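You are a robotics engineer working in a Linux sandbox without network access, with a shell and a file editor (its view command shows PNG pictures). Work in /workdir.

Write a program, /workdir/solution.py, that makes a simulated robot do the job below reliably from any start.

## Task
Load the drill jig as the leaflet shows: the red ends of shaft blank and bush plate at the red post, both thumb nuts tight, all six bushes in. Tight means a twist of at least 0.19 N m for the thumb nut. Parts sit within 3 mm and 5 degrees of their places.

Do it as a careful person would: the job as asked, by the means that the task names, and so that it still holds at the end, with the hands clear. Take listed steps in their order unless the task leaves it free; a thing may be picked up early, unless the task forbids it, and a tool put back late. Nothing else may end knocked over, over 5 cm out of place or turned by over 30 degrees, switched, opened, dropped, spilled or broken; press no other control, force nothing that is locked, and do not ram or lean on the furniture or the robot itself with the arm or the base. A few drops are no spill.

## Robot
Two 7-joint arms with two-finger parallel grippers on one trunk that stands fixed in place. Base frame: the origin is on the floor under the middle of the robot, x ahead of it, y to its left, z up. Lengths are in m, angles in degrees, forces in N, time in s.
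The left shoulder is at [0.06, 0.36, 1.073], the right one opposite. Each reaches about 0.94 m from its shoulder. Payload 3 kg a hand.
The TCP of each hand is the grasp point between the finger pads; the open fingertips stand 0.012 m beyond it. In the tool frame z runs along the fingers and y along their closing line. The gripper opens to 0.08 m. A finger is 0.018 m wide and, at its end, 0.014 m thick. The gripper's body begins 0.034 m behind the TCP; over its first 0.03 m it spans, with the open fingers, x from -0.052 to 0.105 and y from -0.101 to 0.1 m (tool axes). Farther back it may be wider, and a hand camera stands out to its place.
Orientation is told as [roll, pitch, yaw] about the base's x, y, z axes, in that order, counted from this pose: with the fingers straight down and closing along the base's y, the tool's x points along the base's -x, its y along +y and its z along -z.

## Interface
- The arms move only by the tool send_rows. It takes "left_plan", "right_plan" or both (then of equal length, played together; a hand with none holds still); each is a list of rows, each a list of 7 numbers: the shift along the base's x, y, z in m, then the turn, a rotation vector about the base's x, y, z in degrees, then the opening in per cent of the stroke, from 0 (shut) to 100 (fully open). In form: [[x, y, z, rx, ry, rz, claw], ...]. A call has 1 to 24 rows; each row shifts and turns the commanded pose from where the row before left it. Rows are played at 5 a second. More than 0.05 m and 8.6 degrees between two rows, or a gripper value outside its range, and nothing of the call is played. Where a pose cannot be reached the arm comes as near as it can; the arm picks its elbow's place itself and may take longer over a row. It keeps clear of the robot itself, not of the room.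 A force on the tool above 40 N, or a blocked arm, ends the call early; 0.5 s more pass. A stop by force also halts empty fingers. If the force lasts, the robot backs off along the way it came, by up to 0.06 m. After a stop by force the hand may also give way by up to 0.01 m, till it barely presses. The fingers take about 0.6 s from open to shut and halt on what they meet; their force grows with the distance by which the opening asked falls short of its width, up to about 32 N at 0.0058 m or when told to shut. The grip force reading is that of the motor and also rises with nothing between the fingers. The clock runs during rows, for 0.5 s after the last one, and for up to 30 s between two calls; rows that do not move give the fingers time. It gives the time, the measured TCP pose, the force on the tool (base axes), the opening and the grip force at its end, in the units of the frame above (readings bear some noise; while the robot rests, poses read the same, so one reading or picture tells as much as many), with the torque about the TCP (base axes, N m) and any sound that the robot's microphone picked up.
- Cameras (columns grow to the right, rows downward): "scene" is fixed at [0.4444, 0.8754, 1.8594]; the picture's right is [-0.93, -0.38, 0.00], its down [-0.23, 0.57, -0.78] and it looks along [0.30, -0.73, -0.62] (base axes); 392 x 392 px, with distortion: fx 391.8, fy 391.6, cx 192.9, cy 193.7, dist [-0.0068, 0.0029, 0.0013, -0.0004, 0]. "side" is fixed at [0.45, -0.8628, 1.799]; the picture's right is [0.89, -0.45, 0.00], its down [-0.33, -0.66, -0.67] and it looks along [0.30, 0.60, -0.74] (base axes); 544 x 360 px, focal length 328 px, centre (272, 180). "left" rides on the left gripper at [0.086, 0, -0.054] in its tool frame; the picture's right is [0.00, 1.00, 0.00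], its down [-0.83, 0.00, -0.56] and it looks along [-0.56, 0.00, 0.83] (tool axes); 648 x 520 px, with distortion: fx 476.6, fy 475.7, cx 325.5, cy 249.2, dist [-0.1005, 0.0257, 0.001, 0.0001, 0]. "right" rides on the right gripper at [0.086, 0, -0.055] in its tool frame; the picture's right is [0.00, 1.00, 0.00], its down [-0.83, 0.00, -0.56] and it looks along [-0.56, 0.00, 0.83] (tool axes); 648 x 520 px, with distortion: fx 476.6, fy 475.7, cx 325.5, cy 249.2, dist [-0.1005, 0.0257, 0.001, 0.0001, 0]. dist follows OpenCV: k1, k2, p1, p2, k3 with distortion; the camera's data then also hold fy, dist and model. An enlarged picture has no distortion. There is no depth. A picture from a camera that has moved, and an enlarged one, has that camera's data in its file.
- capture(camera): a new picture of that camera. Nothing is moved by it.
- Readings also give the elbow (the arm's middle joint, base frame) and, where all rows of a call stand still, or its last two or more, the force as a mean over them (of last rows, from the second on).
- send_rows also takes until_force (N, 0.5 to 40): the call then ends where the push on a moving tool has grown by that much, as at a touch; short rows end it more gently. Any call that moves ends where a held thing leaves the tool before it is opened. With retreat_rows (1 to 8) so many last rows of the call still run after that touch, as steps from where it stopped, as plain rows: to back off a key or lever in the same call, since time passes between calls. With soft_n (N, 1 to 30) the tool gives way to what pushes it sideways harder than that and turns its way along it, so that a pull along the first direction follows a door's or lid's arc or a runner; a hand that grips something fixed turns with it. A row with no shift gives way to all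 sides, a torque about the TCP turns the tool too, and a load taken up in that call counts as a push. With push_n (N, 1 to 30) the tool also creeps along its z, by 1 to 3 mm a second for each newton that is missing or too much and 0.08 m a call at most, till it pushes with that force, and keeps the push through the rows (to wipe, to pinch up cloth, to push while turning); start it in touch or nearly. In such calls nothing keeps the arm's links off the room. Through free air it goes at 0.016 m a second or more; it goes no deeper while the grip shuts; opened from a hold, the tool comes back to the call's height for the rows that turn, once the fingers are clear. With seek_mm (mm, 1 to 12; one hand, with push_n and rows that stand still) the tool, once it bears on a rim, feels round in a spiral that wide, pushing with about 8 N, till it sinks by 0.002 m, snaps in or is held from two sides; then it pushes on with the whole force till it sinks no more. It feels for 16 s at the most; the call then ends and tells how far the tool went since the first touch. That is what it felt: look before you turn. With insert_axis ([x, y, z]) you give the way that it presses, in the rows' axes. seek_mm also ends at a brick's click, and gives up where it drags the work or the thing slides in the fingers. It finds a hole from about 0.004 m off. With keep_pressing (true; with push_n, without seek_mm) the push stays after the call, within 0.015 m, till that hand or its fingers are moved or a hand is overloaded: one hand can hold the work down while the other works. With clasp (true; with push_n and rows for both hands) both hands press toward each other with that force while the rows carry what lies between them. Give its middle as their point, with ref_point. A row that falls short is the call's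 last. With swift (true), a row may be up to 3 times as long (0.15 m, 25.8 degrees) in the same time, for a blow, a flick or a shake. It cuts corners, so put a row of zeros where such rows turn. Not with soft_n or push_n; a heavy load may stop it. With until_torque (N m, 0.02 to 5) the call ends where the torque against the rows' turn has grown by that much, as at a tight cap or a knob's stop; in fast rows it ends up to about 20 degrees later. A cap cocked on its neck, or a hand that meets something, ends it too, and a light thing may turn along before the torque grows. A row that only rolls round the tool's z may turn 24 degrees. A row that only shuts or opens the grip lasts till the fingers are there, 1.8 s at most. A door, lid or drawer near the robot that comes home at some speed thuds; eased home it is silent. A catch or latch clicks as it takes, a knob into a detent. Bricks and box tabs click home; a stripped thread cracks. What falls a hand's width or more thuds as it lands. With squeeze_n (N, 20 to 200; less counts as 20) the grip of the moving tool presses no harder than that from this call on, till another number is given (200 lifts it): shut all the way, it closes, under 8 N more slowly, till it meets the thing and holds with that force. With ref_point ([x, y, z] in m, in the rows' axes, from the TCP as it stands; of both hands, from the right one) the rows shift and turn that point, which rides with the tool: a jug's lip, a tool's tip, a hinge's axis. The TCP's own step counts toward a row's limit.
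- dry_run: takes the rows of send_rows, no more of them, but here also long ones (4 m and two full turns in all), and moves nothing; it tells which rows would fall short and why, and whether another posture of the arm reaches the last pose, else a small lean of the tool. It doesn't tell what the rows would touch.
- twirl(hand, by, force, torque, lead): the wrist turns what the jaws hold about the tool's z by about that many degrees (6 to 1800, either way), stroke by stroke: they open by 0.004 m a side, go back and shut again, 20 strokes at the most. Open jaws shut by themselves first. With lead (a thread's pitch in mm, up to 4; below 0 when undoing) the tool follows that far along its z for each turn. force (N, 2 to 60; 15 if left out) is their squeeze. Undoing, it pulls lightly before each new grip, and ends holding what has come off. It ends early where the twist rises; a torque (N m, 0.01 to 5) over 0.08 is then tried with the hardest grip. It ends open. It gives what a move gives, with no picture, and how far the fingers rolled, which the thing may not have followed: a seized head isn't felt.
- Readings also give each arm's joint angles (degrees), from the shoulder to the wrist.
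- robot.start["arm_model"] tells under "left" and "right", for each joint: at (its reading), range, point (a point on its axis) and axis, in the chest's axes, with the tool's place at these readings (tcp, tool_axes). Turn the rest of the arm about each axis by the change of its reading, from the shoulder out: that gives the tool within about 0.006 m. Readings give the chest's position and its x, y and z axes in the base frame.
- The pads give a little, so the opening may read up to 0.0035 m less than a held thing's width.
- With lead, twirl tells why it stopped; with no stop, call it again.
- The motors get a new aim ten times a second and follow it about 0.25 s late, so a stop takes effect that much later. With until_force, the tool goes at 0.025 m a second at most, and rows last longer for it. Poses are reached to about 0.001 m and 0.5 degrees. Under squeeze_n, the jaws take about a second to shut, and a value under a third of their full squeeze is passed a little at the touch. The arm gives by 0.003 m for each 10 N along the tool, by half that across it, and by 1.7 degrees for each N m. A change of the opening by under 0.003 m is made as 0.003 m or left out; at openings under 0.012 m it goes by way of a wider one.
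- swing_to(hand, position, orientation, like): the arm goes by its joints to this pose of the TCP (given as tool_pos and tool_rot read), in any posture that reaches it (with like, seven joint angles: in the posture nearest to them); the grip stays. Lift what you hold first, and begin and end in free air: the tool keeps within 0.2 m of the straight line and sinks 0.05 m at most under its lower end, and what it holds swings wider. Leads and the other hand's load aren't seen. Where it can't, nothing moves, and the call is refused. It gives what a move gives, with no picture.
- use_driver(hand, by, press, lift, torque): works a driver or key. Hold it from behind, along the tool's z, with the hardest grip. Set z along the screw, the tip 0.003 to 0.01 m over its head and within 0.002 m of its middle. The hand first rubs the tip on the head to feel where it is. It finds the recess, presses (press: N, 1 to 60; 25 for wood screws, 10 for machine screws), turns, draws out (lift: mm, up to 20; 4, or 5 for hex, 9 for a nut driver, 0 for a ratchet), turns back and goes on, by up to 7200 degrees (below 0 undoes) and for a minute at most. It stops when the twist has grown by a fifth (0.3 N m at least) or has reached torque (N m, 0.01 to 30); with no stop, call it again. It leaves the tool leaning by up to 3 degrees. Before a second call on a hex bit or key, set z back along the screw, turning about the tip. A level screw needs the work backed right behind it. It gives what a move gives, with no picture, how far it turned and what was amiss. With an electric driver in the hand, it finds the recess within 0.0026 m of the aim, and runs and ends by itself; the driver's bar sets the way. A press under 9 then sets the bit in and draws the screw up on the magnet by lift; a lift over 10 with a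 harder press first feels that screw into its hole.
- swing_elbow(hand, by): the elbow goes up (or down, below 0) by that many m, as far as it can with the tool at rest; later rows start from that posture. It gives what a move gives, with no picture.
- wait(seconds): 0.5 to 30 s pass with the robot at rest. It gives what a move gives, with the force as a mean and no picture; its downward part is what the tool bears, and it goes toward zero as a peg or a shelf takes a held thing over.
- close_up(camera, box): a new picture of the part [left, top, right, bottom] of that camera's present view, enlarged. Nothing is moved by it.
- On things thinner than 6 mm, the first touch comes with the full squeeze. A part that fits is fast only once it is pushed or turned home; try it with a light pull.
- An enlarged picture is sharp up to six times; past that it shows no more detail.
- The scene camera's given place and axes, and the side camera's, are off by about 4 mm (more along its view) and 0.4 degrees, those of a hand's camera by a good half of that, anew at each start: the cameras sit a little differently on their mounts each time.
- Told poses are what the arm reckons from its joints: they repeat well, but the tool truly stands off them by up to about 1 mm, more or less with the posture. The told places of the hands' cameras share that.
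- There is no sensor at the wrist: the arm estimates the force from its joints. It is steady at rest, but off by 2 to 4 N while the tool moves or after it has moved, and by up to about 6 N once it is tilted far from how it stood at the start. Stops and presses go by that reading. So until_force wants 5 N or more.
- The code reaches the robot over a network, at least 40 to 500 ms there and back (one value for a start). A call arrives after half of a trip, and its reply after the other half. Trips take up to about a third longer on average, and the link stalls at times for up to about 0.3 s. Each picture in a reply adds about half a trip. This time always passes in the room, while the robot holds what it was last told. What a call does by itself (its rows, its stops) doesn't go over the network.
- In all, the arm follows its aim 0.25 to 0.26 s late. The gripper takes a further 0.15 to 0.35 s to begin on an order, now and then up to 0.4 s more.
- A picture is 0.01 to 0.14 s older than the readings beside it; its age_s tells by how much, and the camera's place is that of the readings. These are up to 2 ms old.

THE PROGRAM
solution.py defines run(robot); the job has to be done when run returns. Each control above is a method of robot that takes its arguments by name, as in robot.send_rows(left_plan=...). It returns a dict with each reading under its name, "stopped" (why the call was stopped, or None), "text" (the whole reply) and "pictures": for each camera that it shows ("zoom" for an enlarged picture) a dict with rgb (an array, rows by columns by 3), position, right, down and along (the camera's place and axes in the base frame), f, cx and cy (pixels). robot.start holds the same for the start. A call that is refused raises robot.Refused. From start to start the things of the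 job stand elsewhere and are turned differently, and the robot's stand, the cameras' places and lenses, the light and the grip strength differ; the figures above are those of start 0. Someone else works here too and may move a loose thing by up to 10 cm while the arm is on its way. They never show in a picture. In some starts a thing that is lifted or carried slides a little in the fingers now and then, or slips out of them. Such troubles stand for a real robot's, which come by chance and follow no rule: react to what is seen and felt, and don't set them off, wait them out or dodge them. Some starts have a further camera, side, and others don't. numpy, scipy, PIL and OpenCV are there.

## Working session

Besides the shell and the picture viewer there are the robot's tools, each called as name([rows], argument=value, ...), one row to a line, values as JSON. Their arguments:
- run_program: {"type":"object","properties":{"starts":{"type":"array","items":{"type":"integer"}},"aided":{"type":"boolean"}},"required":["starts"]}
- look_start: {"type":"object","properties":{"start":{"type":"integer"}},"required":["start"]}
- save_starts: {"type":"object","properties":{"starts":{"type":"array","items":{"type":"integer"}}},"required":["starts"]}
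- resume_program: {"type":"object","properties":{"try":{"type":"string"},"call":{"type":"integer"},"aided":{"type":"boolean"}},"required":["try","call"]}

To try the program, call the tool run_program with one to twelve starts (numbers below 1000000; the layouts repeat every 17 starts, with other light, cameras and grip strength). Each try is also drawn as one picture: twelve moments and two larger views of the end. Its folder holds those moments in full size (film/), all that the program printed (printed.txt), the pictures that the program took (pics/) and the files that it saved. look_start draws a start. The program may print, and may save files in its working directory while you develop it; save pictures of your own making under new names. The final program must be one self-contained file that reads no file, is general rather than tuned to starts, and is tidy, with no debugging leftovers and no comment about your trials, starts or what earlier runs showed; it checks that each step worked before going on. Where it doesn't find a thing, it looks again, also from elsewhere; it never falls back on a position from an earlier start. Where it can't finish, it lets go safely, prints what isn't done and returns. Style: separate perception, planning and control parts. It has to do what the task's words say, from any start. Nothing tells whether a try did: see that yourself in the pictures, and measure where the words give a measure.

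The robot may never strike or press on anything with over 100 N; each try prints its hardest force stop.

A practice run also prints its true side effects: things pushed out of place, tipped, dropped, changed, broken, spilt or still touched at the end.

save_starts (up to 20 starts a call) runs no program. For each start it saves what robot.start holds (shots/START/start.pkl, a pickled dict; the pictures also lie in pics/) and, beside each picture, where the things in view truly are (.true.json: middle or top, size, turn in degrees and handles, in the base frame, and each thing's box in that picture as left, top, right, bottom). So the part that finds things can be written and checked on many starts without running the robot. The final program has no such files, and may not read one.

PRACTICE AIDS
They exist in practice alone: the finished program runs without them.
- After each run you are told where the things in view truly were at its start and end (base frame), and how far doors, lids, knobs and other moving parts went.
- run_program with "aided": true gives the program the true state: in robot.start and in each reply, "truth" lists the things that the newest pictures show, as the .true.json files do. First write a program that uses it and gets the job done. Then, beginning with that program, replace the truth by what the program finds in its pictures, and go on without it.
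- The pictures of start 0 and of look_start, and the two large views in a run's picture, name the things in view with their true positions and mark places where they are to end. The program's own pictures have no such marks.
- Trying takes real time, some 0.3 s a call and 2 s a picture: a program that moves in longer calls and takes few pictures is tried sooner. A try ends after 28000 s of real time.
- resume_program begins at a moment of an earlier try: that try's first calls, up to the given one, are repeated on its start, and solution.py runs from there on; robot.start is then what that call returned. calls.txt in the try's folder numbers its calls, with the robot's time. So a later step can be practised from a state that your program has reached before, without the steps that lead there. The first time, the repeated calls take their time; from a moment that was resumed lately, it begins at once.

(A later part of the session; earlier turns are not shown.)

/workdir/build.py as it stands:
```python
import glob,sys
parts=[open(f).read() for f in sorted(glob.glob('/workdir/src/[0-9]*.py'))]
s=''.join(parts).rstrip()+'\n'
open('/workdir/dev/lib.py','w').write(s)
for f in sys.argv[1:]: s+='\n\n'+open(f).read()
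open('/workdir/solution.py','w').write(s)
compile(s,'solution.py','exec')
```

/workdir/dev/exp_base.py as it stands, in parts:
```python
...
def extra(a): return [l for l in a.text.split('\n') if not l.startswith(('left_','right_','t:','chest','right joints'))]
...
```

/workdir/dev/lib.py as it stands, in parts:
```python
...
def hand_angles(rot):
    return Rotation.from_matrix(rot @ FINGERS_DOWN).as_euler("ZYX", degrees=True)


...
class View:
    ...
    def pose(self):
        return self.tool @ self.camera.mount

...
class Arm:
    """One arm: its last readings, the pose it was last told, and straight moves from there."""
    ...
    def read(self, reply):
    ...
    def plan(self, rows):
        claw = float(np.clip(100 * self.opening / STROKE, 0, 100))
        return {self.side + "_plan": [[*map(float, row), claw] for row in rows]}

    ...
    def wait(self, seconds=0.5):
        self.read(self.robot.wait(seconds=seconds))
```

View /workdir/dev/t.png

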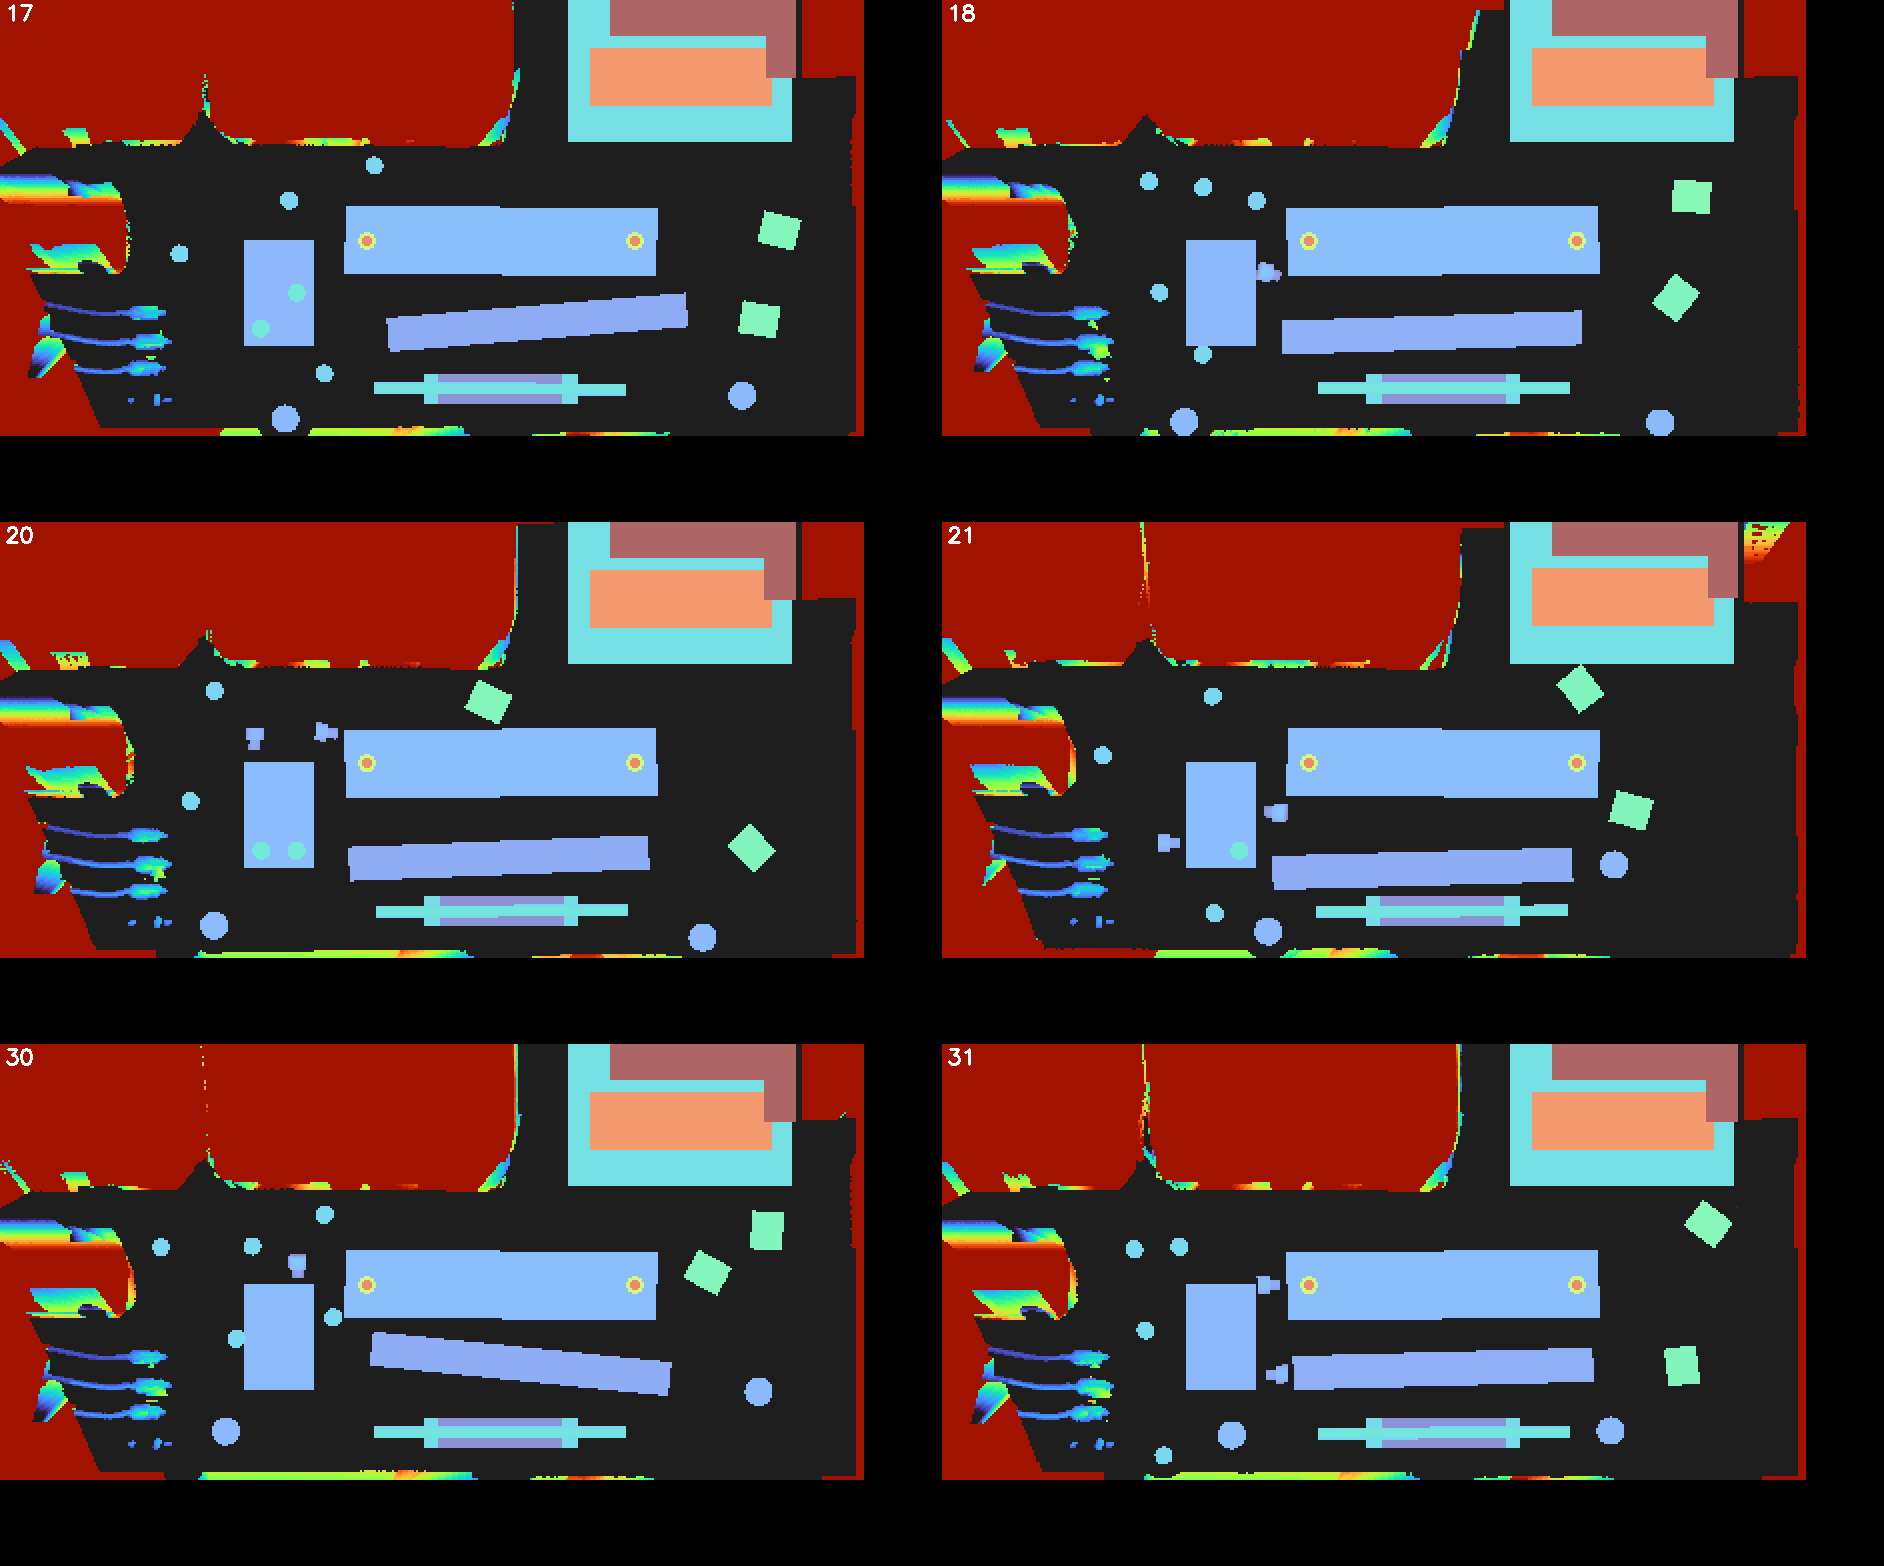

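```bash
cd /workdir && cut -c1-260 runs/013_start0/printed.txt | head -50; cut -c1-330 runs/008_start0/printed.txt | head -70
```

```text
goal [ 600. -100. 1000.] [0. 0. 0.] reach 0.529 err [ 0.6 -0.1  0.3] [0. 0. 0.] [ 15.1  13.1  11.1 112.5  -3.1  54.7  27.8] []
{'stopped': None, 'text': 'right hand would fall short: row 1 (row 1: the arm is stretched; short by 0.068 m and 0.0 degrees; no clear posture reaches the last pose from here)', 'right hand would fall short': 'row 1 (row 1: the arm is stretched; short by 0.068
{'stopped': None, 'text': 'every row is in reach', 'every row is in reach': '', 'truth': [{'name': 'vee block', 'centre': [0.543, -0.488, 0.815], 'size': [0.03, 0.036, 0.03], 'yaw': -9.0, 'tilt': 0, 'foot_top_z': [0.8, 0.83]}, {'name': 'vee block', 'centre': [
goal [ 800.   80. 1000.] [0. 0. 0.] reach 0.784 err [-50.2 -45.5   0.3] [0. 0. 0.] [27.1 64.7  9.6 26.9 -8.6 88.7 31.4] ['right hand out of reach, approached as far as the arm can: row 7 (row 7: the arm is stretched; short by 0.029 m and 0.0 degrees)']
goal [ 600. -100. 1000.] [0. 0. 0.] reach 0.529 err [-49.9 -45.6  -0.2] [0. 0. 0.] [ 17.    2.6   6.7 126.4  -0.4  51.   23.9] []
goal [ 800.   80. 1000.] [0. 0. 0.] reach 0.784 err [-50.5 -45.7  -0.2] [0. 0. 0.] [27.6 62.4  6.7 31.1 -5.9 86.7 31. ] []
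swing [ 599.9 -100.4 1000.4] [ 28.3  12.8  -2.8 112.7   1.   54.4  25.1] []
goal [ 620. -100. 1000.] [0. 0. 0.] reach 0.546 err [ 0.1  0.2 -0.2] [ 0.2 -0.  -0.1] [ 27.7  15.8  -3.  108.4   1.2  55.7  24.2] []
-60 [-0.5  0.3  0. ] [0. 0. 0.] [ 36.7  13.1 -11.6 112.6   3.2  54.6  83.5] []
-85 [-0.4  0.2  0.3] [ 0.   0.  -0.2] [ 38.7  13.2 -13.7 112.6   3.8  54.7 108.4] []
-100 [-0.2  0.  -0.1] [0.12 0.08 0.1 ] [ 58.3  15.4 -34.7 112.5  10.8  55.2 118.3] []
-60 [-0.3 -0.2  0.5] [0.04 0.14 0.  ] [ 53.1  14.5 -29.1 112.5   8.6  55.2  79.9] []
90 [-0.3  0.1 -0.1] [ 0.1 -0.1 -0.1] [ 39.1  13.2 -14.1 112.7   3.9  54.4 -66.8] []
200 [-0.2 -0.6  0.1] [ 0.01 -0.32 -0.2 ] [  26.8   12.7   -1.2  112.9    0.1   54.1 -174.3] []
225 [-0.1  0.1  0.1] [-0.21  0.07  0.  ] [  24.1   12.9    1.7  112.5   -0.6   54.7 -198.8] []
240 [-0.2 -0.2  0. ] [-0.04  0.14 -0.  ] [  -1.    14.6   28.3  112.4   -8.3   55.1 -208.6] []
180 [-0.2  0.   0.2] [0.2 0.3 0.1] [   4.6   13.9   22.2  112.4   -6.1   55.  -150.4] []
goal [750.  90. 930.] [-160.   30.    0.] reach 0.646 err [-0.3 -0.2 -0.4] [ 0.09  0.25 -0.1 ] [  21.8   48.6   15.3   77.3  -34.    29.  -144.6] []
goal [750.  90. 930.] [170.  45.   0.] reach 0.646 err [-0.4  0.4  0.5] [-0.09 -0.09 -0.17] [ 43.8  49.  -10.7  75.9 -48.6  33.4 -94.6] []
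goal [ 600. -250.  930.] [180.  60.   0.] reach 0.345 err [-0.2 -0.1  0.2] [-0.05  0.   -0.19] [  46.     9.6  -33.3  136.6 -158.6   24.7   -8.4] []
goal [ 600. -250.  930.] [90. 45. -0.] reach 0.515 err [-0.3  0.  -0.4] [0.1  0.07 0.03] [ 52.7  25.  -31.7 114.4 -31.2  66.1 -50.1] []
goal [ 600. -250.  930.] [ 90. -45.   0.] reach 0.453 err [ 0.  -0.3  0. ] [-0.2  -0.14  0.06] [  13.3   15.5  -13.5  124.5   60.2   59.4 -131.3] []
goal [ 600. -250.  930.] [  0. -45.   0.] reach 0.349 err [-0.1 -0.1 -0.1] [ 0.  -0.1  0. ] [  71.8   23.3  -54.8  125.2  162.6    1.1 -135.9] []
goal [ 600. -250.  930.] [ 0. 45.  0.] reach 0.635 err [-0.5 -0.3 -0.2] [-0.07  0.   -0.23] [ 47.9  55.2 -57.2  80.6  36.6 113.5 -14.2] []
goal [500.   0. 930.] [ 0. 45.  0.] reach 0.62 err [-0.8 -0.6 -0.2] [-0.07 -0.1  -0.13] [ 68.5  50.  -52.2  84.5  48.4 110.5   9.1] []
goal [500.   0. 930.] [-60.  45.   0.] reach 0.476 err [-0.5 -1.   0. ] [ 0.16 -0.07 -0.14] [ 84.1  35.1 -63.4 118.5  78.   82.   42.1] []
goal [500.   0. 930.] [120.  45.   0.] reach 0.526 err [-0.2 -0.4 -0.4] [ 0.04 -0.06 -0.13] [ 99.7  36.4 -54.2 113.  -15.7  60.1 -62.5] []
goal [ 420. -300.  930.] [180.  45.   0.] reach 0.167 err [-0.3 -0.2  0.2] [-0.  -0.1  0. ] [  41.   -24.4  -42.7  166.3 -139.1   18.6  -50.4] []
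goal [ 420. -300.  930.] [ 0. 45.  0.] reach 0.452 err [-0.6  0.2 -0.1] [-0.28  0.1  -0.12] [ 37.2  10.7 -30.8 129.4   8.6  86.8   0.8] []
{'at': [4.6, -43.24, -4.97, 145.14, -3.48, 78.04, 1.68], 'range': [[-164.0, 164.0], [-99.0, 99.0], [-164.0, 164.0], [6.0, 174.0], [-164.0, 164.0], [-33.0, 179.0], [-209.0, 119.0]], 'point': [[0.06, -0.36, 0.0], [0.06, -0.36, 0.0], [-0.1558, -0.3774, 0.2302], [
[ 622.   -230.06  800.21] ang [-89.92   0.     0.  ] sup 0.64/854 [ 540.79 -266.58  800.63] ang [-85.13   0.     0.  ] sup 0.91/968 [ 87.48   0.38 -60.39]
up [ 543.1 -488.4  911.4] [-9.   0.1  0. ] F [-0.1  0.3 -4.4] gap 35.7 None
  above [-0.29 -0.24  9.24] [-0.5 -0.5 -3.8]
  down [ 0.11 -0.14  4.14] [ 0.3 -1.8 -2.7] ["stopped in row 7 (right hand): the force on the tool changed by as much as was asked; the commanded pose now lies on the row's line, as far along as the tool got"]
  seek [-0.49 -0.44  0.04] ['the right tool went since the first touch: [-0.0007, -0.0003, -0.0039]', 'stopped in row 3 (right hand): it sank and bears again, or is held from two sides; the commanded pose is now the measured one']
up [ 632.2 -508.6  911. ] [-13.1  -0.1   0. ] F [-0.3  0.1 -2.6] gap 35.7 None
  above [-0.15  0.08  9.47] [ 0.7 -1.4 -3.1]
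  down [0.65 0.28 0.47] [-1.7 -0.9  3.2] []
[ 474.7  -229.91  818.2 ] ang [90.02  0.    0.  ] sup 0.78/243
up [ 474.9 -230.   907. ] [-90.2   0.2   0.1] F [-0.2 -0.9 -4.3] gap 9.1 None
  above [ 0.2  -0.03  5.78] [-0.2 -0.3 -2.1]
  down [ 0.   -0.13 -1.42] [-0.3 -0.4  2.7] []
[([0.622, -0.23, 0.838], -90.0, 4)]
up [ 540.3 -265.8  899.2] [-85.1  -0.1   0.2] F [ 0.4  0.6 -5.2] gap 31.9 None
held [ 0.48 -0.14 -0.02] [ 0.1  -0.01 -0.  ] 0.9896907216494846 97
  above [-0.15 -0.26 29.71] [ 0.5 -0.6 -4.6]
  down [ 0.25 -0.06  6.91] [ 0.   0.6 -2.6] ["stopped in row 17 (right hand): the force on the tool changed by as much as was asked; the commanded pose now lies on the row's line, as far along as the tool got"]
  seek [0.35 0.34 0.61] ['the right tool went since the first touch: [0.0002, 0.0007, -0.0001]', 'stopped in row 3 (right hand): it sank and bears again, or is held from two sides; the commanded pose is now the measured one']
[([0.622, -0.23, 0.849], -90.0, 0)]
[443.87 -14.44 801.77] ang [0. 0. 0.] sup 0.87/68
up [444.1 -14.6 901. ] [ 0.  -0.3 -0.1] F [ 0.6 -1.3 -2.5] gap 24.7 None
  above [0.24 0.13 3.46] [ 0.  -0.8 -1.6]
  down [ 0.24 -0.07 -2.74] [-0.4 -2.1  0.4] []
[([0.622, -0.096, 0.871], 106.0, 0), ([0.467, -0.471, 0.807], -99.0, 0)]
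  twirl [ 0.24 -0.17 -6.74] [-110.6    1.     0.1] 0.0388 256.0 ['fingers rolled: 1100.0', 'strokes: 7']
[([0.622, -0.096, 0.866], 85.0, 0), ([0.467, -0.471, 0.807], -99.0, 0)]
  twirl [-0.16 -0.37 -8.24] [-111.4    1.3   -0.1] 0.0388 318.2 ['fingers rolled: 900.0', 'strokes: 6']
[([0.622, -0.096, 0.863], -96.0, 0), ([0.467, -0.471, 0.807], -99.0, 0)]
  twirl [ 0.34 -0.77 -8.94] [-48.6   0.7   0.5] 0.0388 355.9 ['fingers rolled: 292.0', 'strokes: 4', 'stopped: the twist at the wrist rose to the torque asked for']
[([0.622, -0.096, 0.862], 87.0, 0), ([0.467, -0.471, 0.807], -99.0, 0)]
[ 467.   -471.    800.21] ang [0. 0. 0.] sup 0.00/0
up [ 466.6 -470.2  899.8] [-0.2  0.1  0.3] F [-1.1 -0.9 -2.4] gap 24.7 None
  above [0.31 0.06 3.8 ] [-1.6 -1.1  0.2]
  down [ 0.11  0.16 -2.7 ] [-1.7 -0.5 -0.3] []
[([0.622, -0.096, 0.862], 87.0, 0), ([0.622, -0.364, 0.873], -10.0, 0)]
  twirl [ 0.61  0.06 -6.9 ] [-140.1    0.    -0.8] 0.0388 454.4 ['fingers rolled: 1130.0', 'strokes: 7']
[([0.622, -0.096, 0.862], 87.0, 0), ([0.622, -0.364, 0.867], -65.0, 0)]
  twirl [ 0.71  0.66 -9.9 ] [-141.     0.3   -0.3] 0.0388 517.3 ['fingers rolled: 900.0', 'strokes: 6']
[([0.622, -0.096, 0.862], 87.0, 0), ([0.622, -0.364, 0.864], 114.0, 0)]
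  twirl [  0.41   0.36 -11.4 ] [-8.7  0.   0.1] 0.0388 565.1 ['fingers rolled: 407.0', 'strokes: 5', 'stopped: the twist at the wrist rose to the torque asked for']
[([0.622, -0.096, 0.862], 87.0, 0), ([0.622, -0.364, 0.862], 96.0, 0)]
  twirl [ 0.11  0.16 -8.5 ] [-138.1    0.5   -0.1] 0.0391 626.6 ['fingers rolled: 850.0', 'strokes: 6']
[([0.622, -0.096, 0.862], 87.0, 0), ([0.622, -0.364, 0.862], 92.0, 0)]
[534.  10. 805.] ang [0. 0. 0.] sup 0.00/0
up [532.9   9.4 912.2] [ 0.  -0.1 -0.3] F [-0.8 -1.1 -1.7] gap 14.8 None
  above [-0.1  -0.44 12.89] [ 0.1 -0.4  0.3]
  down [-0.1   0.06 -0.01] [-0.1  1.5  0.8] ["stopped in row 11 (right hand): the force on the tool changed by as much as was asked; the commanded pose now lies on the row's line, as far along as the tool got"]
[([0.622, -0.302, 0.855], 0.0, 0), ([0.489, -0.054, 0.81], 127.0, 0), ([0.609, 0.091, 0.81], 49.0, 0), ([0.57, -0.026, 0.815], -90.0, 0), ([0.662, -0.018, 0.81], 115.0, 0), ([0.697, -0.103, 0.81], 103.0, 0)]
[489.04 -53.15 801.16] ang [0. 0. 0.] sup 0.86/64
up [489.4 -54.2 909.3] [-0.1  0.  -0.2] F [-1.1 -0.2 -1.5] gap 14.4 None
  above [-0.19  0.1  12.85] [-1.  -0.4 -1. ]
  down [-0.29 -0.1  10.35] [-0.9 -0.4 -1.4] ["stopped in row 6 (right hand): the force on the tool changed by as much as was asked; the commanded pose now lies on the row's line, as far along as the tool got"]
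  seek [-0.29  0.3  -0.45] ['the right tool went since the first touch: [-0.0007, 0.0004, -0.0106]', 'stopped in row 3 (right hand): it sank and bears again, or is held from two sides; the commanded pose is now the measured one']
[([0.622, -0.302, 0.855], 0.0, 0), ([0.622, -0.263, 0.855], -142.0, 0), ([0.609, 0.091, 0.81], 49.0, 0), ([0.57, -0.026, 0.815], -90.0, 0), ([0.662, -0.018, 0.81], 115.0, 0), ([0.697, -0.103, 0.81], 103.0, 0)]
[608.39  91.58 801.16] ang [0. 0. 0.] sup 0.88/64
up [607.7  90.5 901.6] [ 0.   0.5 -1.4] F [-1.  -0.5 -2.5] gap 0.0 None
  above [ 0.61  0.05 13.54] [-1.9 -0.3 -1.5]
  down [ 0.61  0.25 -2.56] [-1.1 -0.9  0.6] []
[([0.622, -0.302, 0.855], 0.0, 0), ([0.622, -0.263, 0.855], -142.0, 0), ([0.609, 0.092, 0.81], 49.0, 0), ([0.57, -0.026, 0.815], -90.0, 0), ([0.662, -0.018, 0.81], 115.0, 0), ([0.697, -0.103, 0.81], 103.0, 0)]
```

```bash
cd /workdir && grep -n -i -B3 -A3 "twirl" runs/008_start0/calls.txt | cut -c1-170 | head -60; ls runs/008_start0
```

```text
97-97 190.8 s send_rows
98-98 190.9 s capture
99-99 191.2 s capture
100:100 256.0 s twirl
101-101 256.2 s capture
102:102 318.2 s twirl
103-103 318.3 s capture
104:104 355.9 s twirl
105-105 356.0 s capture
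106-106 357.7 s send_rows
107-107 360.0 s send_rows
--
122-122 389.6 s send_rows
123-123 389.8 s capture
124-124 390.0 s capture
125:125 454.4 s twirl
126-126 454.5 s capture
127:127 517.3 s twirl
128-128 517.4 s capture
129:129 565.1 s twirl
130-130 565.2 s capture
131:131 626.6 s twirl
132-132 626.8 s capture
133-133 628.3 s send_rows
134-134 630.5 s send_rows
calls.txt
film
film.png
log.pkl
pics
printed.txt
solution.py
```

```bash
cd /workdir && cat > dev/exp6.py <<'EOF'
def run(robot):
    a=Arm(robot,'right'); a.opening=.04
    def nut(r): return [(t['centre'][2],t['yaw']) for t in r['truth'] if t['name']=='thumb nut' and t['centre'][2]>.85]
    def roll(d,n=1,rest=2,**o):
        r=robot.send_rows(**a.plan([[0,0,0,0,0,d/n]]*n+[[0]*6]*rest),**o); a.read(r)
        print('yaw %.1f tq %s F %s gap %.1f grip %.1f'%(hand_angles(a.pose.rot)[0],a.torque,a.force,a.gap*1000,r['right_finger_force']),nut(r),extra(a) if a.stopped else '')
    roll(240,12)
    a.opening=0; roll(0,3,squeeze_n=200)
    roll(-100,8); roll(-80,8)
    a.opening=.04; roll(0,3); roll(180,10); a.opening=0; roll(0,3)
    for i in range(40): roll(-4)
    a.opening=.04; roll(0,3); roll(60,4); a.opening=0; roll(0,3)
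    for i in range(25): roll(3)
EOF
python3 build.py dev/exp_base.py dev/exp6.py
```

```text
(no output)
```

resume_program(try="008_start0", call=103, aided=true)

```text
start 0: the program ran to its end; ended at 423 s after 75 calls; force stops 0; side effects: jig nut is still touched; picture: runs/014_start0/film.png
truly, at the start (base frame, m): vee block middle [0.543, -0.488, 0.815], turned -9.0 degrees; vee block middle [0.632, -0.508, 0.815], turned -13.0 degrees; shaft blank middle [0.474, -0.23, 0.819], turned 90.0 degrees; bush plate middle [0.541, -0.266, 0.806], turned -85.0 degrees; drill bush middle [0.534, 0.01, 0.815], turned -90.0 degrees; drill bush middle [0.489, -0.054, 0.81], turned 127.0 degrees; drill bush middle [0.609, 0.091, 0.81], turned 49.0 degrees; drill bush middle [0.57, -0.026, 0.815], turned -90.0 degrees; drill bush middle [0.662, -0.018, 0.81], turned 115.0 degrees; drill bush middle [0.697, -0.103, 0.81], turned 103.0 degrees; thumb nut middle [0.444, -0.014, 0.807], turned 17.0 degrees; thumb nut middle [0.467, -0.471, 0.807], turned -99.0 degrees; green plug middle [0.463, 0.121, 0.806], turned -180.0 degrees; red plug middle [0.494, 0.126, 0.806], turned 0.0 degrees; blue plug middle [0.521, 0.121, 0.806], turned -180.0 degrees; yellow plug middle [0.55, 0.126, 0.806], turned -180.0 degrees
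truly, at the end (base frame, m): vee block middle [0.622, -0.284, 0.825], turned -90.0 degrees; vee block middle [0.622, -0.168, 0.825], turned 90.0 degrees; shaft blank middle [0.622, -0.23, 0.838], turned -90.0 degrees; bush plate middle [0.622, -0.23, 0.849], turned -90.0 degrees; drill bush middle [0.534, 0.01, 0.815], turned -90.0 degrees; drill bush middle [0.489, -0.054, 0.81], turned 127.0 degrees; drill bush middle [0.609, 0.091, 0.81], turned 49.0 degrees; drill bush middle [0.57, -0.026, 0.815], turned -90.0 degrees; drill bush middle [0.662, -0.018, 0.81], turned 115.0 degrees; drill bush middle [0.697, -0.103, 0.81], turned 103.0 degrees; thumb nut middle [0.622, -0.096, 0.862], turned 116.0 degrees; thumb nut middle [0.467, -0.471, 0.807], turned -99.0 degrees; reject crate middle [0.82, -0.09, 0.837], turned -90.0 degrees; yellow plug middle [0.55, 0.126, 0.806], turned -180.0 degrees; blue plug middle [0.521, 0.121, 0.806], turned -180.0 degrees; red plug middle [0.494, 0.126, 0.806], turned 0.0 degrees
truly, parts that move: idle roller turns from 0 (shut) to 360 (open) degrees: 0 at the start, 0 to 0 on the way, 0 at the end; power key of the roller stand slides from 0 (shut) to 2 (open) mm: -0 at the start, -0 to -0 on the way, -0 at the end; driven roller turns from 0 (shut) to 360 (open) degrees: 0 at the start, 0 to 0 on the way, 0 at the end
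] F [-0.1 -1.1 -0.8] gap 24.7 grip 31.7 [(0.862, 79.0)] 
yaw -31.6 tq [ 0.07  0.1  -0.24] F [-0.4 -1.1 -1. ] gap 39.5 grip 0.1 [(0.862, 79.0)] 
yaw 28.7 tq [ 0.1  -0.08 -0.4 ] F [-0.5 -1.2 -0.5] gap 39.5 grip 0.0 [(0.862, 79.0)] 
yaw 28.9 tq [-0.09 -0.11 -0.26] F [-0.7 -1.7 -0.6] gap 24.7 grip 31.7 [(0.862, 79.0)] 
yaw 31.3 tq [ 0.24 -0.06 -0.42] F [-1.1 -0.7 -1.3] gap 24.7 grip 31.8 [(0.862, 79.0)] 
yaw 34.3 tq [-0.02 -0.25 -0.49] F [-2.4 -0.7 -0.9] gap 24.7 grip 32.2 [(0.862, 79.0)] 
yaw 36.9 tq [ 0.1  -0.05 -0.66] F [-1.3 -1.6 -1.2] gap 24.7 grip 32.2 [(0.862, 79.0)] 
yaw 39.9 tq [-0.08 -0.27 -0.41] F [-1.1 -1.3 -1.4] gap 24.7 grip 32.1 [(0.862, 80.0)] 
yaw 43.2 tq [-0.3  -0.17 -0.44] F [-1.5  0.1 -1.2] gap 25.1 grip 31.7 [(0.862, 80.0)] 
yaw 46.1 tq [ 0.04  0.24 -0.43] F [-0.5 -1.5 -0.2] gap 25.1 grip 31.9 [(0.862, 80.0)] 
yaw 49.2 tq [-0.04  0.1  -0.58] F [-0.4 -2.4 -1.7] gap 25.1 grip 32.1 [(0.862, 80.0)] 
yaw 52.4 tq [-0.03  0.09 -0.38] F [ 0.2 -1.1 -0.9] gap 25.1 grip 32.4 [(0.862, 81.0)] 
yaw 55.2 tq [-0.02  0.19 -0.4 ] F [ 0.9 -0.4  0. ] gap 25.1 grip 31.2 [(0.862, 81.0)] 
yaw 58.3 tq [-0.14  0.08 -0.42] F [ 0.2 -1.  -0.3] gap 25.1 grip 32.4 [(0.862, 81.0)] 
yaw 61.5 tq [-0.14  0.09 -0.17] F [-0.2 -0.4 -0.3] gap 24.7 grip 32.0 [(0.862, 81.0)] 
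yaw 64.5 tq [-0.11  0.   -0.34] F [-1.1 -0.9 -1.1] gap 24.7 grip 32.1 [(0.862, 81.0)] 
yaw 67.1 tq [-0.26  0.01 -0.51] F [-0.1  0.6 -1.4] gap 24.7 grip 31.8 [(0.862, 81.0)] 
yaw 70.1 tq [-0.07 -0.08 -0.5 ] F [ 0.1 -0.3 -0.5] gap 24.7 grip 32.0 [(0.862, 83.0)] 
yaw 73.0 tq [-0.1   0.08 -0.49] F [ 1.6  0.6 -1.5] gap 24.7 grip 31.2 [(0.862, 85.0)] 
yaw 76.2 tq [-0.14  0.03 -0.26] F [-3.3  1.9  0.3] gap 24.7 grip 32.2 [(0.862, 88.0)] 
yaw 79.2 tq [-0.18  0.06 -0.28] F [-0.4  3.4 -2.4] gap 24.7 grip 31.9 [(0.862, 91.0)] 
yaw 82.3 tq [ 0.02  0.06 -0.3 ] F [-1.   2.7 -1.7] gap 24.7 grip 31.7 [(0.862, 94.0)] 
yaw 85.3 tq [ 0.09 -0.04 -0.22] F [-1.9  3.1 -1. ] gap 24.7 grip 32.0 [(0.862, 98.0)] 
yaw 88.4 tq [ 0.13 -0.18 -0.17] F [-3.5  1.4 -1.3] gap 24.7 grip 32.4 [(0.862, 101.0)] 
yaw 91.4 tq [ 0.12 -0.05 -0.24] F [-2.1  1.5 -0.3] gap 24.7 grip 31.6 [(0.862, 104.0)] 
yaw 94.6 tq [ 0.    0.08 -0.34] F [-1.7  3.4  0.1] gap 24.7 grip 31.3 [(0.862, 107.0)] 
yaw 97.6 tq [ 0.06 -0.05 -0.36] F [-2.5  2.6 -0.4] gap 24.7 grip 31.6 [(0.862, 110.0)] 
yaw 100.5 tq [ 0.   -0.05 -0.3 ] F [-1.1  3.3 -1.7] gap 24.7 grip 31.7 [(0.862, 113.0)] 
yaw 103.5 tq [ 0.11 -0.13 -0.23] F [-2.   0.8 -0.9] gap 24.7 grip 31.7 [(0.862, 116.0)]
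```

```bash
cd /workdir && head -48 runs/014_start0/printed.txt | cut -c1-120
```

```text
yaw 128.4 tq [-0.04 -0.04 -0.3 ] F [-1.   0.5 -0.9] gap 38.8 grip 0.0 [(0.863, -96.0)] 
yaw 128.4 tq [-0.03 -0.05 -0.28] F [-1.7  0.2 -0.9] gap 24.7 grip 31.8 [(0.863, -96.0)] 
yaw 28.4 tq [-0.15  0.08 -0.37] F [-0.5  0.7 -1. ] gap 24.7 grip 31.9 [(0.863, 164.0)] 
yaw -51.2 tq [ 0.17 -0.12 -0.22] F [-0.4 -1.9 -1.1] gap 24.7 grip 31.9 [(0.862, 86.0)] 
yaw -51.7 tq [ 0.05  0.06 -0.29] F [-0.7 -1.5 -1.1] gap 39.5 grip 0.0 [(0.862, 86.0)] 
yaw 128.4 tq [-0.01 -0.04 -0.2 ] F [-0.7 -0.6 -1.1] gap 39.5 grip 0.0 [(0.862, 86.0)] 
yaw 128.4 tq [ 0.01 -0.15 -0.12] F [-3.9 -2.7 -0.2] gap 24.7 grip 31.8 [(0.862, 86.0)] 
yaw 124.8 tq [-0.12  0.15  0.08] F [-0.9 -1.  -0.4] gap 24.7 grip 31.4 [(0.862, 83.0)] 
yaw 120.9 tq [ 0.13 -0.2   0.11] F [-0.7 -0.5 -0.4] gap 24.7 grip 32.0 [(0.862, 83.0)] 
yaw 116.8 tq [ 0.28 -0.14  0.03] F [-1.5 -1.2  0.6] gap 25.1 grip 32.2 [(0.862, 83.0)] 
yaw 112.6 tq [ 0.24  0.14 -0.01] F [ 0.7 -1.7 -1.5] gap 25.1 grip 32.2 [(0.862, 83.0)] 
yaw 108.5 tq [ 0.1   0.05 -0.1 ] F [ 0.4 -0.1  0.1] gap 25.1 grip 32.2 [(0.862, 83.0)] 
yaw 104.5 tq [ 0.15  0.   -0.23] F [-2. -1.  0.] gap 24.7 grip 32.5 [(0.862, 82.0)] 
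yaw 100.5 tq [ 0.06 -0.14 -0.26] F [-3.  -1.1 -0.3] gap 24.7 grip 32.1 [(0.862, 83.0)] 
yaw 96.8 tq [-0.09 -0.18 -0.07] F [-0.9 -0.4 -1.8] gap 24.7 grip 31.9 [(0.862, 82.0)] 
yaw 93.1 tq [-0.08 -0.22 -0.07] F [0.2 0.3 0.2] gap 24.7 grip 32.0 [(0.862, 82.0)] 
yaw 88.8 tq [ 0.11  0.22 -0.1 ] F [ 0.5 -0.5 -0.9] gap 25.1 grip 32.0 [(0.862, 82.0)] 
yaw 85.1 tq [ 0.16  0.46 -0.08] F [-0.2 -1.1  0. ] gap 25.1 grip 31.6 [(0.862, 82.0)] 
yaw 80.6 tq [ 0.2   0.41 -0.07] F [0.7 0.5 0.2] gap 25.1 grip 32.3 [(0.862, 81.0)] 
yaw 76.7 tq [ 0.13 -0.04 -0.16] F [-1.2 -1.4 -1.4] gap 25.1 grip 31.9 [(0.862, 81.0)] 
yaw 72.8 tq [-0.01 -0.06 -0.29] F [-0.5 -0.5 -1.1] gap 24.7 grip 31.6 [(0.862, 81.0)] 
yaw 68.8 tq [ 0.02 -0.08 -0.29] F [-2.2 -1.2  0.4] gap 24.7 grip 32.1 [(0.862, 81.0)] 
yaw 64.8 tq [ 0.02 -0.11 -0.03] F [-1.7 -0.5 -0.8] gap 24.7 grip 32.1 [(0.862, 81.0)] 
yaw 60.9 tq [-0.12 -0.25  0.05] F [-1.8  0.2 -1.2] gap 24.7 grip 31.9 [(0.862, 81.0)] 
yaw 56.8 tq [ 0.01 -0.07  0.01] F [ 0.  -0.2 -2.6] gap 25.1 grip 31.4 [(0.862, 81.0)] 
yaw 52.8 tq [-0.14 -0.29 -0.07] F [-3.1 -0.6 -0.8] gap 25.1 grip 31.6 [(0.862, 81.0)] 
yaw 48.9 tq [-0.08 -0.19 -0.28] F [-1.7  0.2 -1.5] gap 25.1 grip 32.3 [(0.862, 81.0)] 
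yaw 44.7 tq [-0.07  0.04 -0.37] F [-0.6 -0.2 -2.4] gap 25.1 grip 31.7 [(0.862, 81.0)] 
yaw 40.5 tq [ 0.04  0.04 -0.4 ] F [-1.  -1.6 -1.6] gap 24.7 grip 32.0 [(0.862, 81.0)] 
yaw 36.9 tq [ 0.07 -0.02 -0.27] F [-1.8 -0.1 -0.7] gap 24.7 grip 32.3 [(0.862, 81.0)] 
yaw 33.1 tq [ 0.28 -0.09 -0.28] F [-1.  -1.6 -0.4] gap 24.7 grip 32.0 [(0.862, 80.0)] 
yaw 29.1 tq [ 0.14 -0.01 -0.32] F [ 0.5 -1.  -0.5] gap 24.7 grip 32.1 [(0.862, 80.0)] 
yaw 25.0 tq [ 0.33  0.03 -0.15] F [-0.7 -1.3 -0.4] gap 25.1 grip 32.0 [(0.862, 80.0)] 
yaw 20.7 tq [ 0.09  0.01 -0.05] F [-0.9 -0.3 -1.2] gap 25.1 grip 31.8 [(0.862, 80.0)] 
yaw 16.6 tq [-0.01  0.   -0.14] F [-0.3 -0.4 -1.9] gap 25.1 grip 31.8 [(0.862, 80.0)] 
yaw 12.6 tq [ 0.11  0.06 -0.17] F [-0.3 -0.7 -1. ] gap 25.1 grip 32.2 [(0.862, 80.0)] 
yaw 8.5 tq [ 0.1   0.01 -0.3 ] F [-0.8 -0.6 -0.6] gap 24.7 grip 32.2 [(0.862, 80.0)] 
yaw 5.0 tq [ 0.    0.04 -0.22] F [-0.6 -1.4 -1.2] gap 24.7 grip 32.3 [(0.862, 80.0)] 
yaw 0.9 tq [-0.11  0.08  0.12] F [-1.  -1.2 -1.5] gap 24.7 grip 31.8 [(0.862, 79.0)] 
yaw -3.1 tq [0.07 0.1  0.03] F [-0.4 -0.4 -1.8] gap 24.7 grip 31.8 [(0.862, 79.0)] 
yaw -6.9 tq [-0.02  0.17 -0.01] F [-1.3 -1.2 -0.6] gap 25.1 grip 31.6 [(0.862, 79.0)] 
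yaw -11.4 tq [ 0.06 -0.03 -0.18] F [-1.5 -1.9 -1.7] gap 25.1 grip 32.0 [(0.862, 79.0)] 
yaw -15.2 tq [-0.02  0.05 -0.13] F [-1.3 -1.9 -0.4] gap 25.1 grip 32.1 [(0.862, 79.0)] 
yaw -19.6 tq [ 0.03 -0.06 -0.28] F [-1.6 -1.9  0.6] gap 24.7 grip 31.7 [(0.862, 79.0)] 
yaw -23.4 tq [ 0.03 -0.18 -0.34] F [-2.4 -1.6 -0.1] gap 24.7 grip 32.3 [(0.862, 79.0)] 
yaw -27.3 tq [ 0.29 -0.03 -0.03] F [-0.9 -2.2 -0.8] gap 24.7 grip 32.2 [(0.862, 79.0)] 
yaw -31.1 tq [ 0.22 -0.08 -0.05] F [-0.1 -1.1 -0.8] gap 24.7 grip 31.7 [(0.862, 79.0)] 
yaw -31.6 tq [ 0.07  0.1  -0.24] F [-0.4 -1.1 -1. ] gap 39.5 grip 0.1 [(0.862, 79.0)] 
```

```bash
cd /workdir && cat > dev/exp6.py <<'EOF'
def run(robot):
    a=Arm(robot,'right'); a.opening=.04
    def nut(r): return [(t['centre'][2],t['yaw']) for t in r['truth'] if t['name']=='thumb nut' and t['centre'][2]>.85]
    def roll(d,n=1,rest=5,**o):
        r=robot.send_rows(**a.plan([[0,0,0,0,0,d/n]]*n+[[0]*6]*rest),**o); a.read(r)
        print('yaw %.1f tq %.2f gap %.1f'%(hand_angles(a.pose.rot)[0],a.torque[2],a.gap*1000),nut(r)[0][1],extra(a))
    roll(240,12)
    a.opening=0; roll(0,3,squeeze_n=200)
    roll(-100,8); roll(-60,8)
    for i in range(34): roll(-1)
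    for i in range(3):
        r=robot.wait(seconds=1); a.read(r); print('wait',a.torque,nut(r))
    for k in range(7):
        a.opening=.04; roll(0,3); roll(180,10); a.opening=0; roll(0,3); roll(-180,18)
    a.opening=.04; roll(0,3)
EOF
python3 build.py dev/exp_base.py dev/exp6.py
```

```text
(no output)
```

resume_program(try="008_start0", call=103, aided=true)

```text
start 0: the program ran to its end; ended at 501 s after 70 calls; force stops 0; side effects: none; picture: runs/015_start0/film.png
truly, at the start (base frame, m): vee block middle [0.543, -0.488, 0.815], turned -9.0 degrees; vee block middle [0.632, -0.508, 0.815], turned -13.0 degrees; shaft blank middle [0.474, -0.23, 0.819], turned 90.0 degrees; bush plate middle [0.541, -0.266, 0.806], turned -85.0 degrees; drill bush middle [0.534, 0.01, 0.815], turned -90.0 degrees; drill bush middle [0.489, -0.054, 0.81], turned 127.0 degrees; drill bush middle [0.609, 0.091, 0.81], turned 49.0 degrees; drill bush middle [0.57, -0.026, 0.815], turned -90.0 degrees; drill bush middle [0.662, -0.018, 0.81], turned 115.0 degrees; drill bush middle [0.697, -0.103, 0.81], turned 103.0 degrees; thumb nut middle [0.444, -0.014, 0.807], turned 17.0 degrees; thumb nut middle [0.467, -0.471, 0.807], turned -99.0 degrees; green plug middle [0.463, 0.121, 0.806], turned -180.0 degrees; red plug middle [0.494, 0.126, 0.806], turned 0.0 degrees; blue plug middle [0.521, 0.121, 0.806], turned -180.0 degrees; yellow plug middle [0.55, 0.126, 0.806], turned -180.0 degrees
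truly, at the end (base frame, m): bush plate middle [0.622, -0.23, 0.849], turned -90.0 degrees; drill bush middle [0.534, 0.01, 0.815], turned -90.0 degrees; drill bush middle [0.489, -0.054, 0.81], turned 127.0 degrees; drill bush middle [0.609, 0.091, 0.81], turned 49.0 degrees; drill bush middle [0.57, -0.026, 0.815], turned -90.0 degrees; drill bush middle [0.662, -0.018, 0.81], turned 115.0 degrees; drill bush middle [0.697, -0.103, 0.81], turned 103.0 degrees; thumb nut middle [0.622, -0.096, 0.862], turned 76.0 degrees; thumb nut middle [0.467, -0.471, 0.807], turned -99.0 degrees; reject crate middle [0.82, -0.09, 0.837], turned -90.0 degrees; yellow plug middle [0.55, 0.126, 0.806], turned -180.0 degrees; blue plug middle [0.521, 0.121, 0.806], turned -180.0 degrees; red plug middle [0.494, 0.126, 0.806], turned 0.0 degrees; green plug middle [0.463, 0.121, 0.806], turned -180.0 degrees; right bench drawer middle [0.593, 0.07, 0.652], slid to 0.0 (shut 0.0, open 0.34); power key of the roller stand middle [0.742, -0.41, 0.821], slid to -0.0 (shut 0.0, open 0.002)
truly, parts that move: right bench drawer slides from 0 (shut) to 340 (open) mm: 0 at the start, 0 to 0 on the way, 0 at the end; power key of the roller stand slides from 0 (shut) to 2 (open) mm: -0 at the start, -0 to -0 on the way, -0 at the end
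128.5 tq -0.29 gap 24.7 -96.0 []
yaw 28.1 tq -0.36 gap 24.7 164.0 []
yaw -31.3 tq -0.19 gap 24.7 104.0 []
yaw -32.4 tq -0.08 gap 24.7 103.0 []
yaw -33.4 tq -0.12 gap 24.7 102.0 []
yaw -34.3 tq -0.10 gap 24.7 101.0 []
yaw -35.4 tq -0.16 gap 24.7 100.0 []
yaw -36.4 tq -0.18 gap 24.7 99.0 []
yaw -37.3 tq -0.20 gap 24.7 98.0 []
yaw -38.5 tq -0.17 gap 24.7 97.0 []
yaw -39.4 tq -0.18 gap 24.7 96.0 []
yaw -40.3 tq -0.14 gap 24.7 95.0 []
yaw -41.1 tq -0.08 gap 24.7 95.0 []
yaw -42.5 tq -0.07 gap 24.7 93.0 []
yaw -43.4 tq -0.02 gap 24.7 92.0 []
yaw -44.3 tq -0.02 gap 24.7 92.0 []
yaw -45.3 tq 0.05 gap 24.7 91.0 []
yaw -46.1 tq -0.04 gap 24.7 90.0 []
yaw -47.3 tq -0.03 gap 24.7 89.0 []
yaw -48.2 tq -0.07 gap 24.7 88.0 []
yaw -49.3 tq -0.05 gap 24.7 88.0 []
yaw -50.1 tq -0.03 gap 24.7 87.0 []
yaw -51.2 tq -0.11 gap 24.7 86.0 []
yaw -52.2 tq -0.12 gap 24.7 86.0 []
yaw -53.0 tq -0.06 gap 24.7 85.0 []
yaw -54.3 tq -0.12 gap 24.7 84.0 []
yaw -54.9 tq -0.10 gap 24.7 84.0 []
yaw -56.2 tq -0.22 gap 24.7 83.0 []
yaw -57.0 tq -0.14 gap 24.7 83.0 []
yaw -58.3 tq -0.16 gap 24.7 82.0 []
yaw -59.1 tq -0.15 gap 24.7 82.0 []
yaw -60.3 tq -0.08 gap 24.7 82.0 []
yaw -61.1 tq -0.15 gap 25.1 82.0 []
yaw -62.1 tq -0.16 gap 25.1 81.0 []
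yaw -63.2 tq -0.14 gap 25.1 81.0 []
yaw -64.3 tq -0.18 gap 25.1 81.0 []
yaw -65.1 tq -0.21 gap 25.1 81.0 []
wait [ 0.02  0.09 -0.23] [(0.862, 81.0)]
wait [ 0.15 -0.31 -0.3 ] [(0.862, 81.0)]
wait [ 0.07  0.   -0.24] [(0.862, 81.0)]
yaw -65.5 tq -0.36 gap 39.9 81.0 []
yaw 114.3 tq -0.19 gap 39.9 81.0 []
yaw 114.4 tq -0.14 gap 25.1 81.0 []
yaw -65.3 tq -0.19 gap 25.1 80.0 []
yaw -65.3 tq -0.28 gap 39.9 80.0 []
yaw 114.5 tq -0.32 gap 39.9 80.0 []
yaw 114.6 tq -0.29 gap 25.1 80.0 []
yaw -65.3 tq -0.02 gap 25.1 79.0 []
yaw -65.3 tq -0.08 gap 39.9 79.0 []
yaw 114.6 tq -0.34 gap 39.9 79.0 []
yaw 114.6 tq -0.27 gap 25.1 79.0 []
yaw -65.2 tq -0.03 gap 25.1 79.0 []
yaw -65.3 tq -0.19 gap 39.9 79.0 []
yaw 114.5 tq -0.22 gap 39.9 79.0 []
yaw 114.6 tq -0.15 gap 25.1 79.0 []
yaw -65.4 tq -0.17 gap 25.1 78.0 []
yaw -65.4 tq -0.35 gap 39.9 78.0 []
yaw 114.3 tq -0.23 gap 39.9 78.0 []
yaw 114.5 tq -0.15 gap 25.1 78.0 []
yaw -65.2 tq -0.19 gap 25.1 78.0 []
yaw -65.7 tq -0.35 gap 39.9 78.0 []
yaw 114.6 tq -0.35 gap 39.9 78.0 []
yaw 114.7 tq -0.24 gap 25.1 78.0 []
yaw -65.2 tq -0.03 gap 25.1 77.0 []
yaw -65.5 tq -0.25 gap 39.9 77.0 []
yaw 114.4 tq -0.25 gap 39.9 77.0 []
yaw 114.5 tq -0.13 gap 24.7 77.0 []
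yaw -65.3 tq -0.07 gap 24.7 76.0 []
yaw -65.3 tq -0.28 gap 39.9 76.0 []
```

```bash
cd /workdir && head -42 runs/015_start0/printed.txt | cut -c1-120
```

```text
yaw 128.5 tq -0.28 gap 38.8 -96.0 []
yaw 128.5 tq -0.29 gap 24.7 -96.0 []
yaw 28.1 tq -0.36 gap 24.7 164.0 []
yaw -31.3 tq -0.19 gap 24.7 104.0 []
yaw -32.4 tq -0.08 gap 24.7 103.0 []
yaw -33.4 tq -0.12 gap 24.7 102.0 []
yaw -34.3 tq -0.10 gap 24.7 101.0 []
yaw -35.4 tq -0.16 gap 24.7 100.0 []
yaw -36.4 tq -0.18 gap 24.7 99.0 []
yaw -37.3 tq -0.20 gap 24.7 98.0 []
yaw -38.5 tq -0.17 gap 24.7 97.0 []
yaw -39.4 tq -0.18 gap 24.7 96.0 []
yaw -40.3 tq -0.14 gap 24.7 95.0 []
yaw -41.1 tq -0.08 gap 24.7 95.0 []
yaw -42.5 tq -0.07 gap 24.7 93.0 []
yaw -43.4 tq -0.02 gap 24.7 92.0 []
yaw -44.3 tq -0.02 gap 24.7 92.0 []
yaw -45.3 tq 0.05 gap 24.7 91.0 []
yaw -46.1 tq -0.04 gap 24.7 90.0 []
yaw -47.3 tq -0.03 gap 24.7 89.0 []
yaw -48.2 tq -0.07 gap 24.7 88.0 []
yaw -49.3 tq -0.05 gap 24.7 88.0 []
yaw -50.1 tq -0.03 gap 24.7 87.0 []
yaw -51.2 tq -0.11 gap 24.7 86.0 []
yaw -52.2 tq -0.12 gap 24.7 86.0 []
yaw -53.0 tq -0.06 gap 24.7 85.0 []
yaw -54.3 tq -0.12 gap 24.7 84.0 []
yaw -54.9 tq -0.10 gap 24.7 84.0 []
yaw -56.2 tq -0.22 gap 24.7 83.0 []
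yaw -57.0 tq -0.14 gap 24.7 83.0 []
yaw -58.3 tq -0.16 gap 24.7 82.0 []
yaw -59.1 tq -0.15 gap 24.7 82.0 []
yaw -60.3 tq -0.08 gap 24.7 82.0 []
yaw -61.1 tq -0.15 gap 25.1 82.0 []
yaw -62.1 tq -0.16 gap 25.1 81.0 []
yaw -63.2 tq -0.14 gap 25.1 81.0 []
yaw -64.3 tq -0.18 gap 25.1 81.0 []
yaw -65.1 tq -0.21 gap 25.1 81.0 []
wait [ 0.02  0.09 -0.23] [(0.862, 81.0)]
wait [ 0.15 -0.31 -0.3 ] [(0.862, 81.0)]
wait [ 0.07  0.   -0.24] [(0.862, 81.0)]
yaw -65.5 tq -0.36 gap 39.9 81.0 []
```

```bash
cd /workdir && cat > dev/exp6.py <<'EOF'
def run(robot):
    a=Arm(robot,'right'); a.opening=.04
    def nut(r): return [(t['centre'][2],t['yaw']) for t in r['truth'] if t['name']=='thumb nut' and t['centre'][2]>.85]
    def roll(d,n=1,rest=0,**o):
        r=robot.send_rows(**a.plan([[0,0,0,0,0,d/n]]*n+[[0]*6]*rest),**o); a.read(r); return r
    def test(T,rate):
        a.opening=.04; roll(0,2); roll(100-hand_angles(a.pose.rot)[0],12,1); a.opening=0; n0=nut(roll(0,3,squeeze_n=200))
        r=roll(-rate*20,20,until_torque=T)
        print(T,rate,'turned %.0f'%(100-hand_angles(a.pose.rot)[0]),n0[0],nut(r)[0],(a.stopped or '')[:70])
    roll(200,12)
    a.opening=0; roll(0,3,squeeze_n=200); roll(-150,12); roll(150,12); a.opening=.04; roll(0,3); roll(-150,12); a.opening=0; roll(0,3); roll(150,12)
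    for T in (.15,.2,.25): test(T,2)
    for T in (.15,.2,.25): test(T,4)
    for k in range(3): test(5,4)
    for T in (.2,.25,.3,.35,.4,.5,.6):
        test(T,2); test(T,4)
    a.opening=.04; roll(0,3)
    for T in (.2,.3,.4,.5):
        r=robot.twirl(hand='right',by=120,force=60,torque=T,lead=0.01); a.read(r); print('twirl',T,nut(r),extra(a))
EOF
python3 build.py dev/exp_base.py dev/exp6.py
```

```text
(no output)
```

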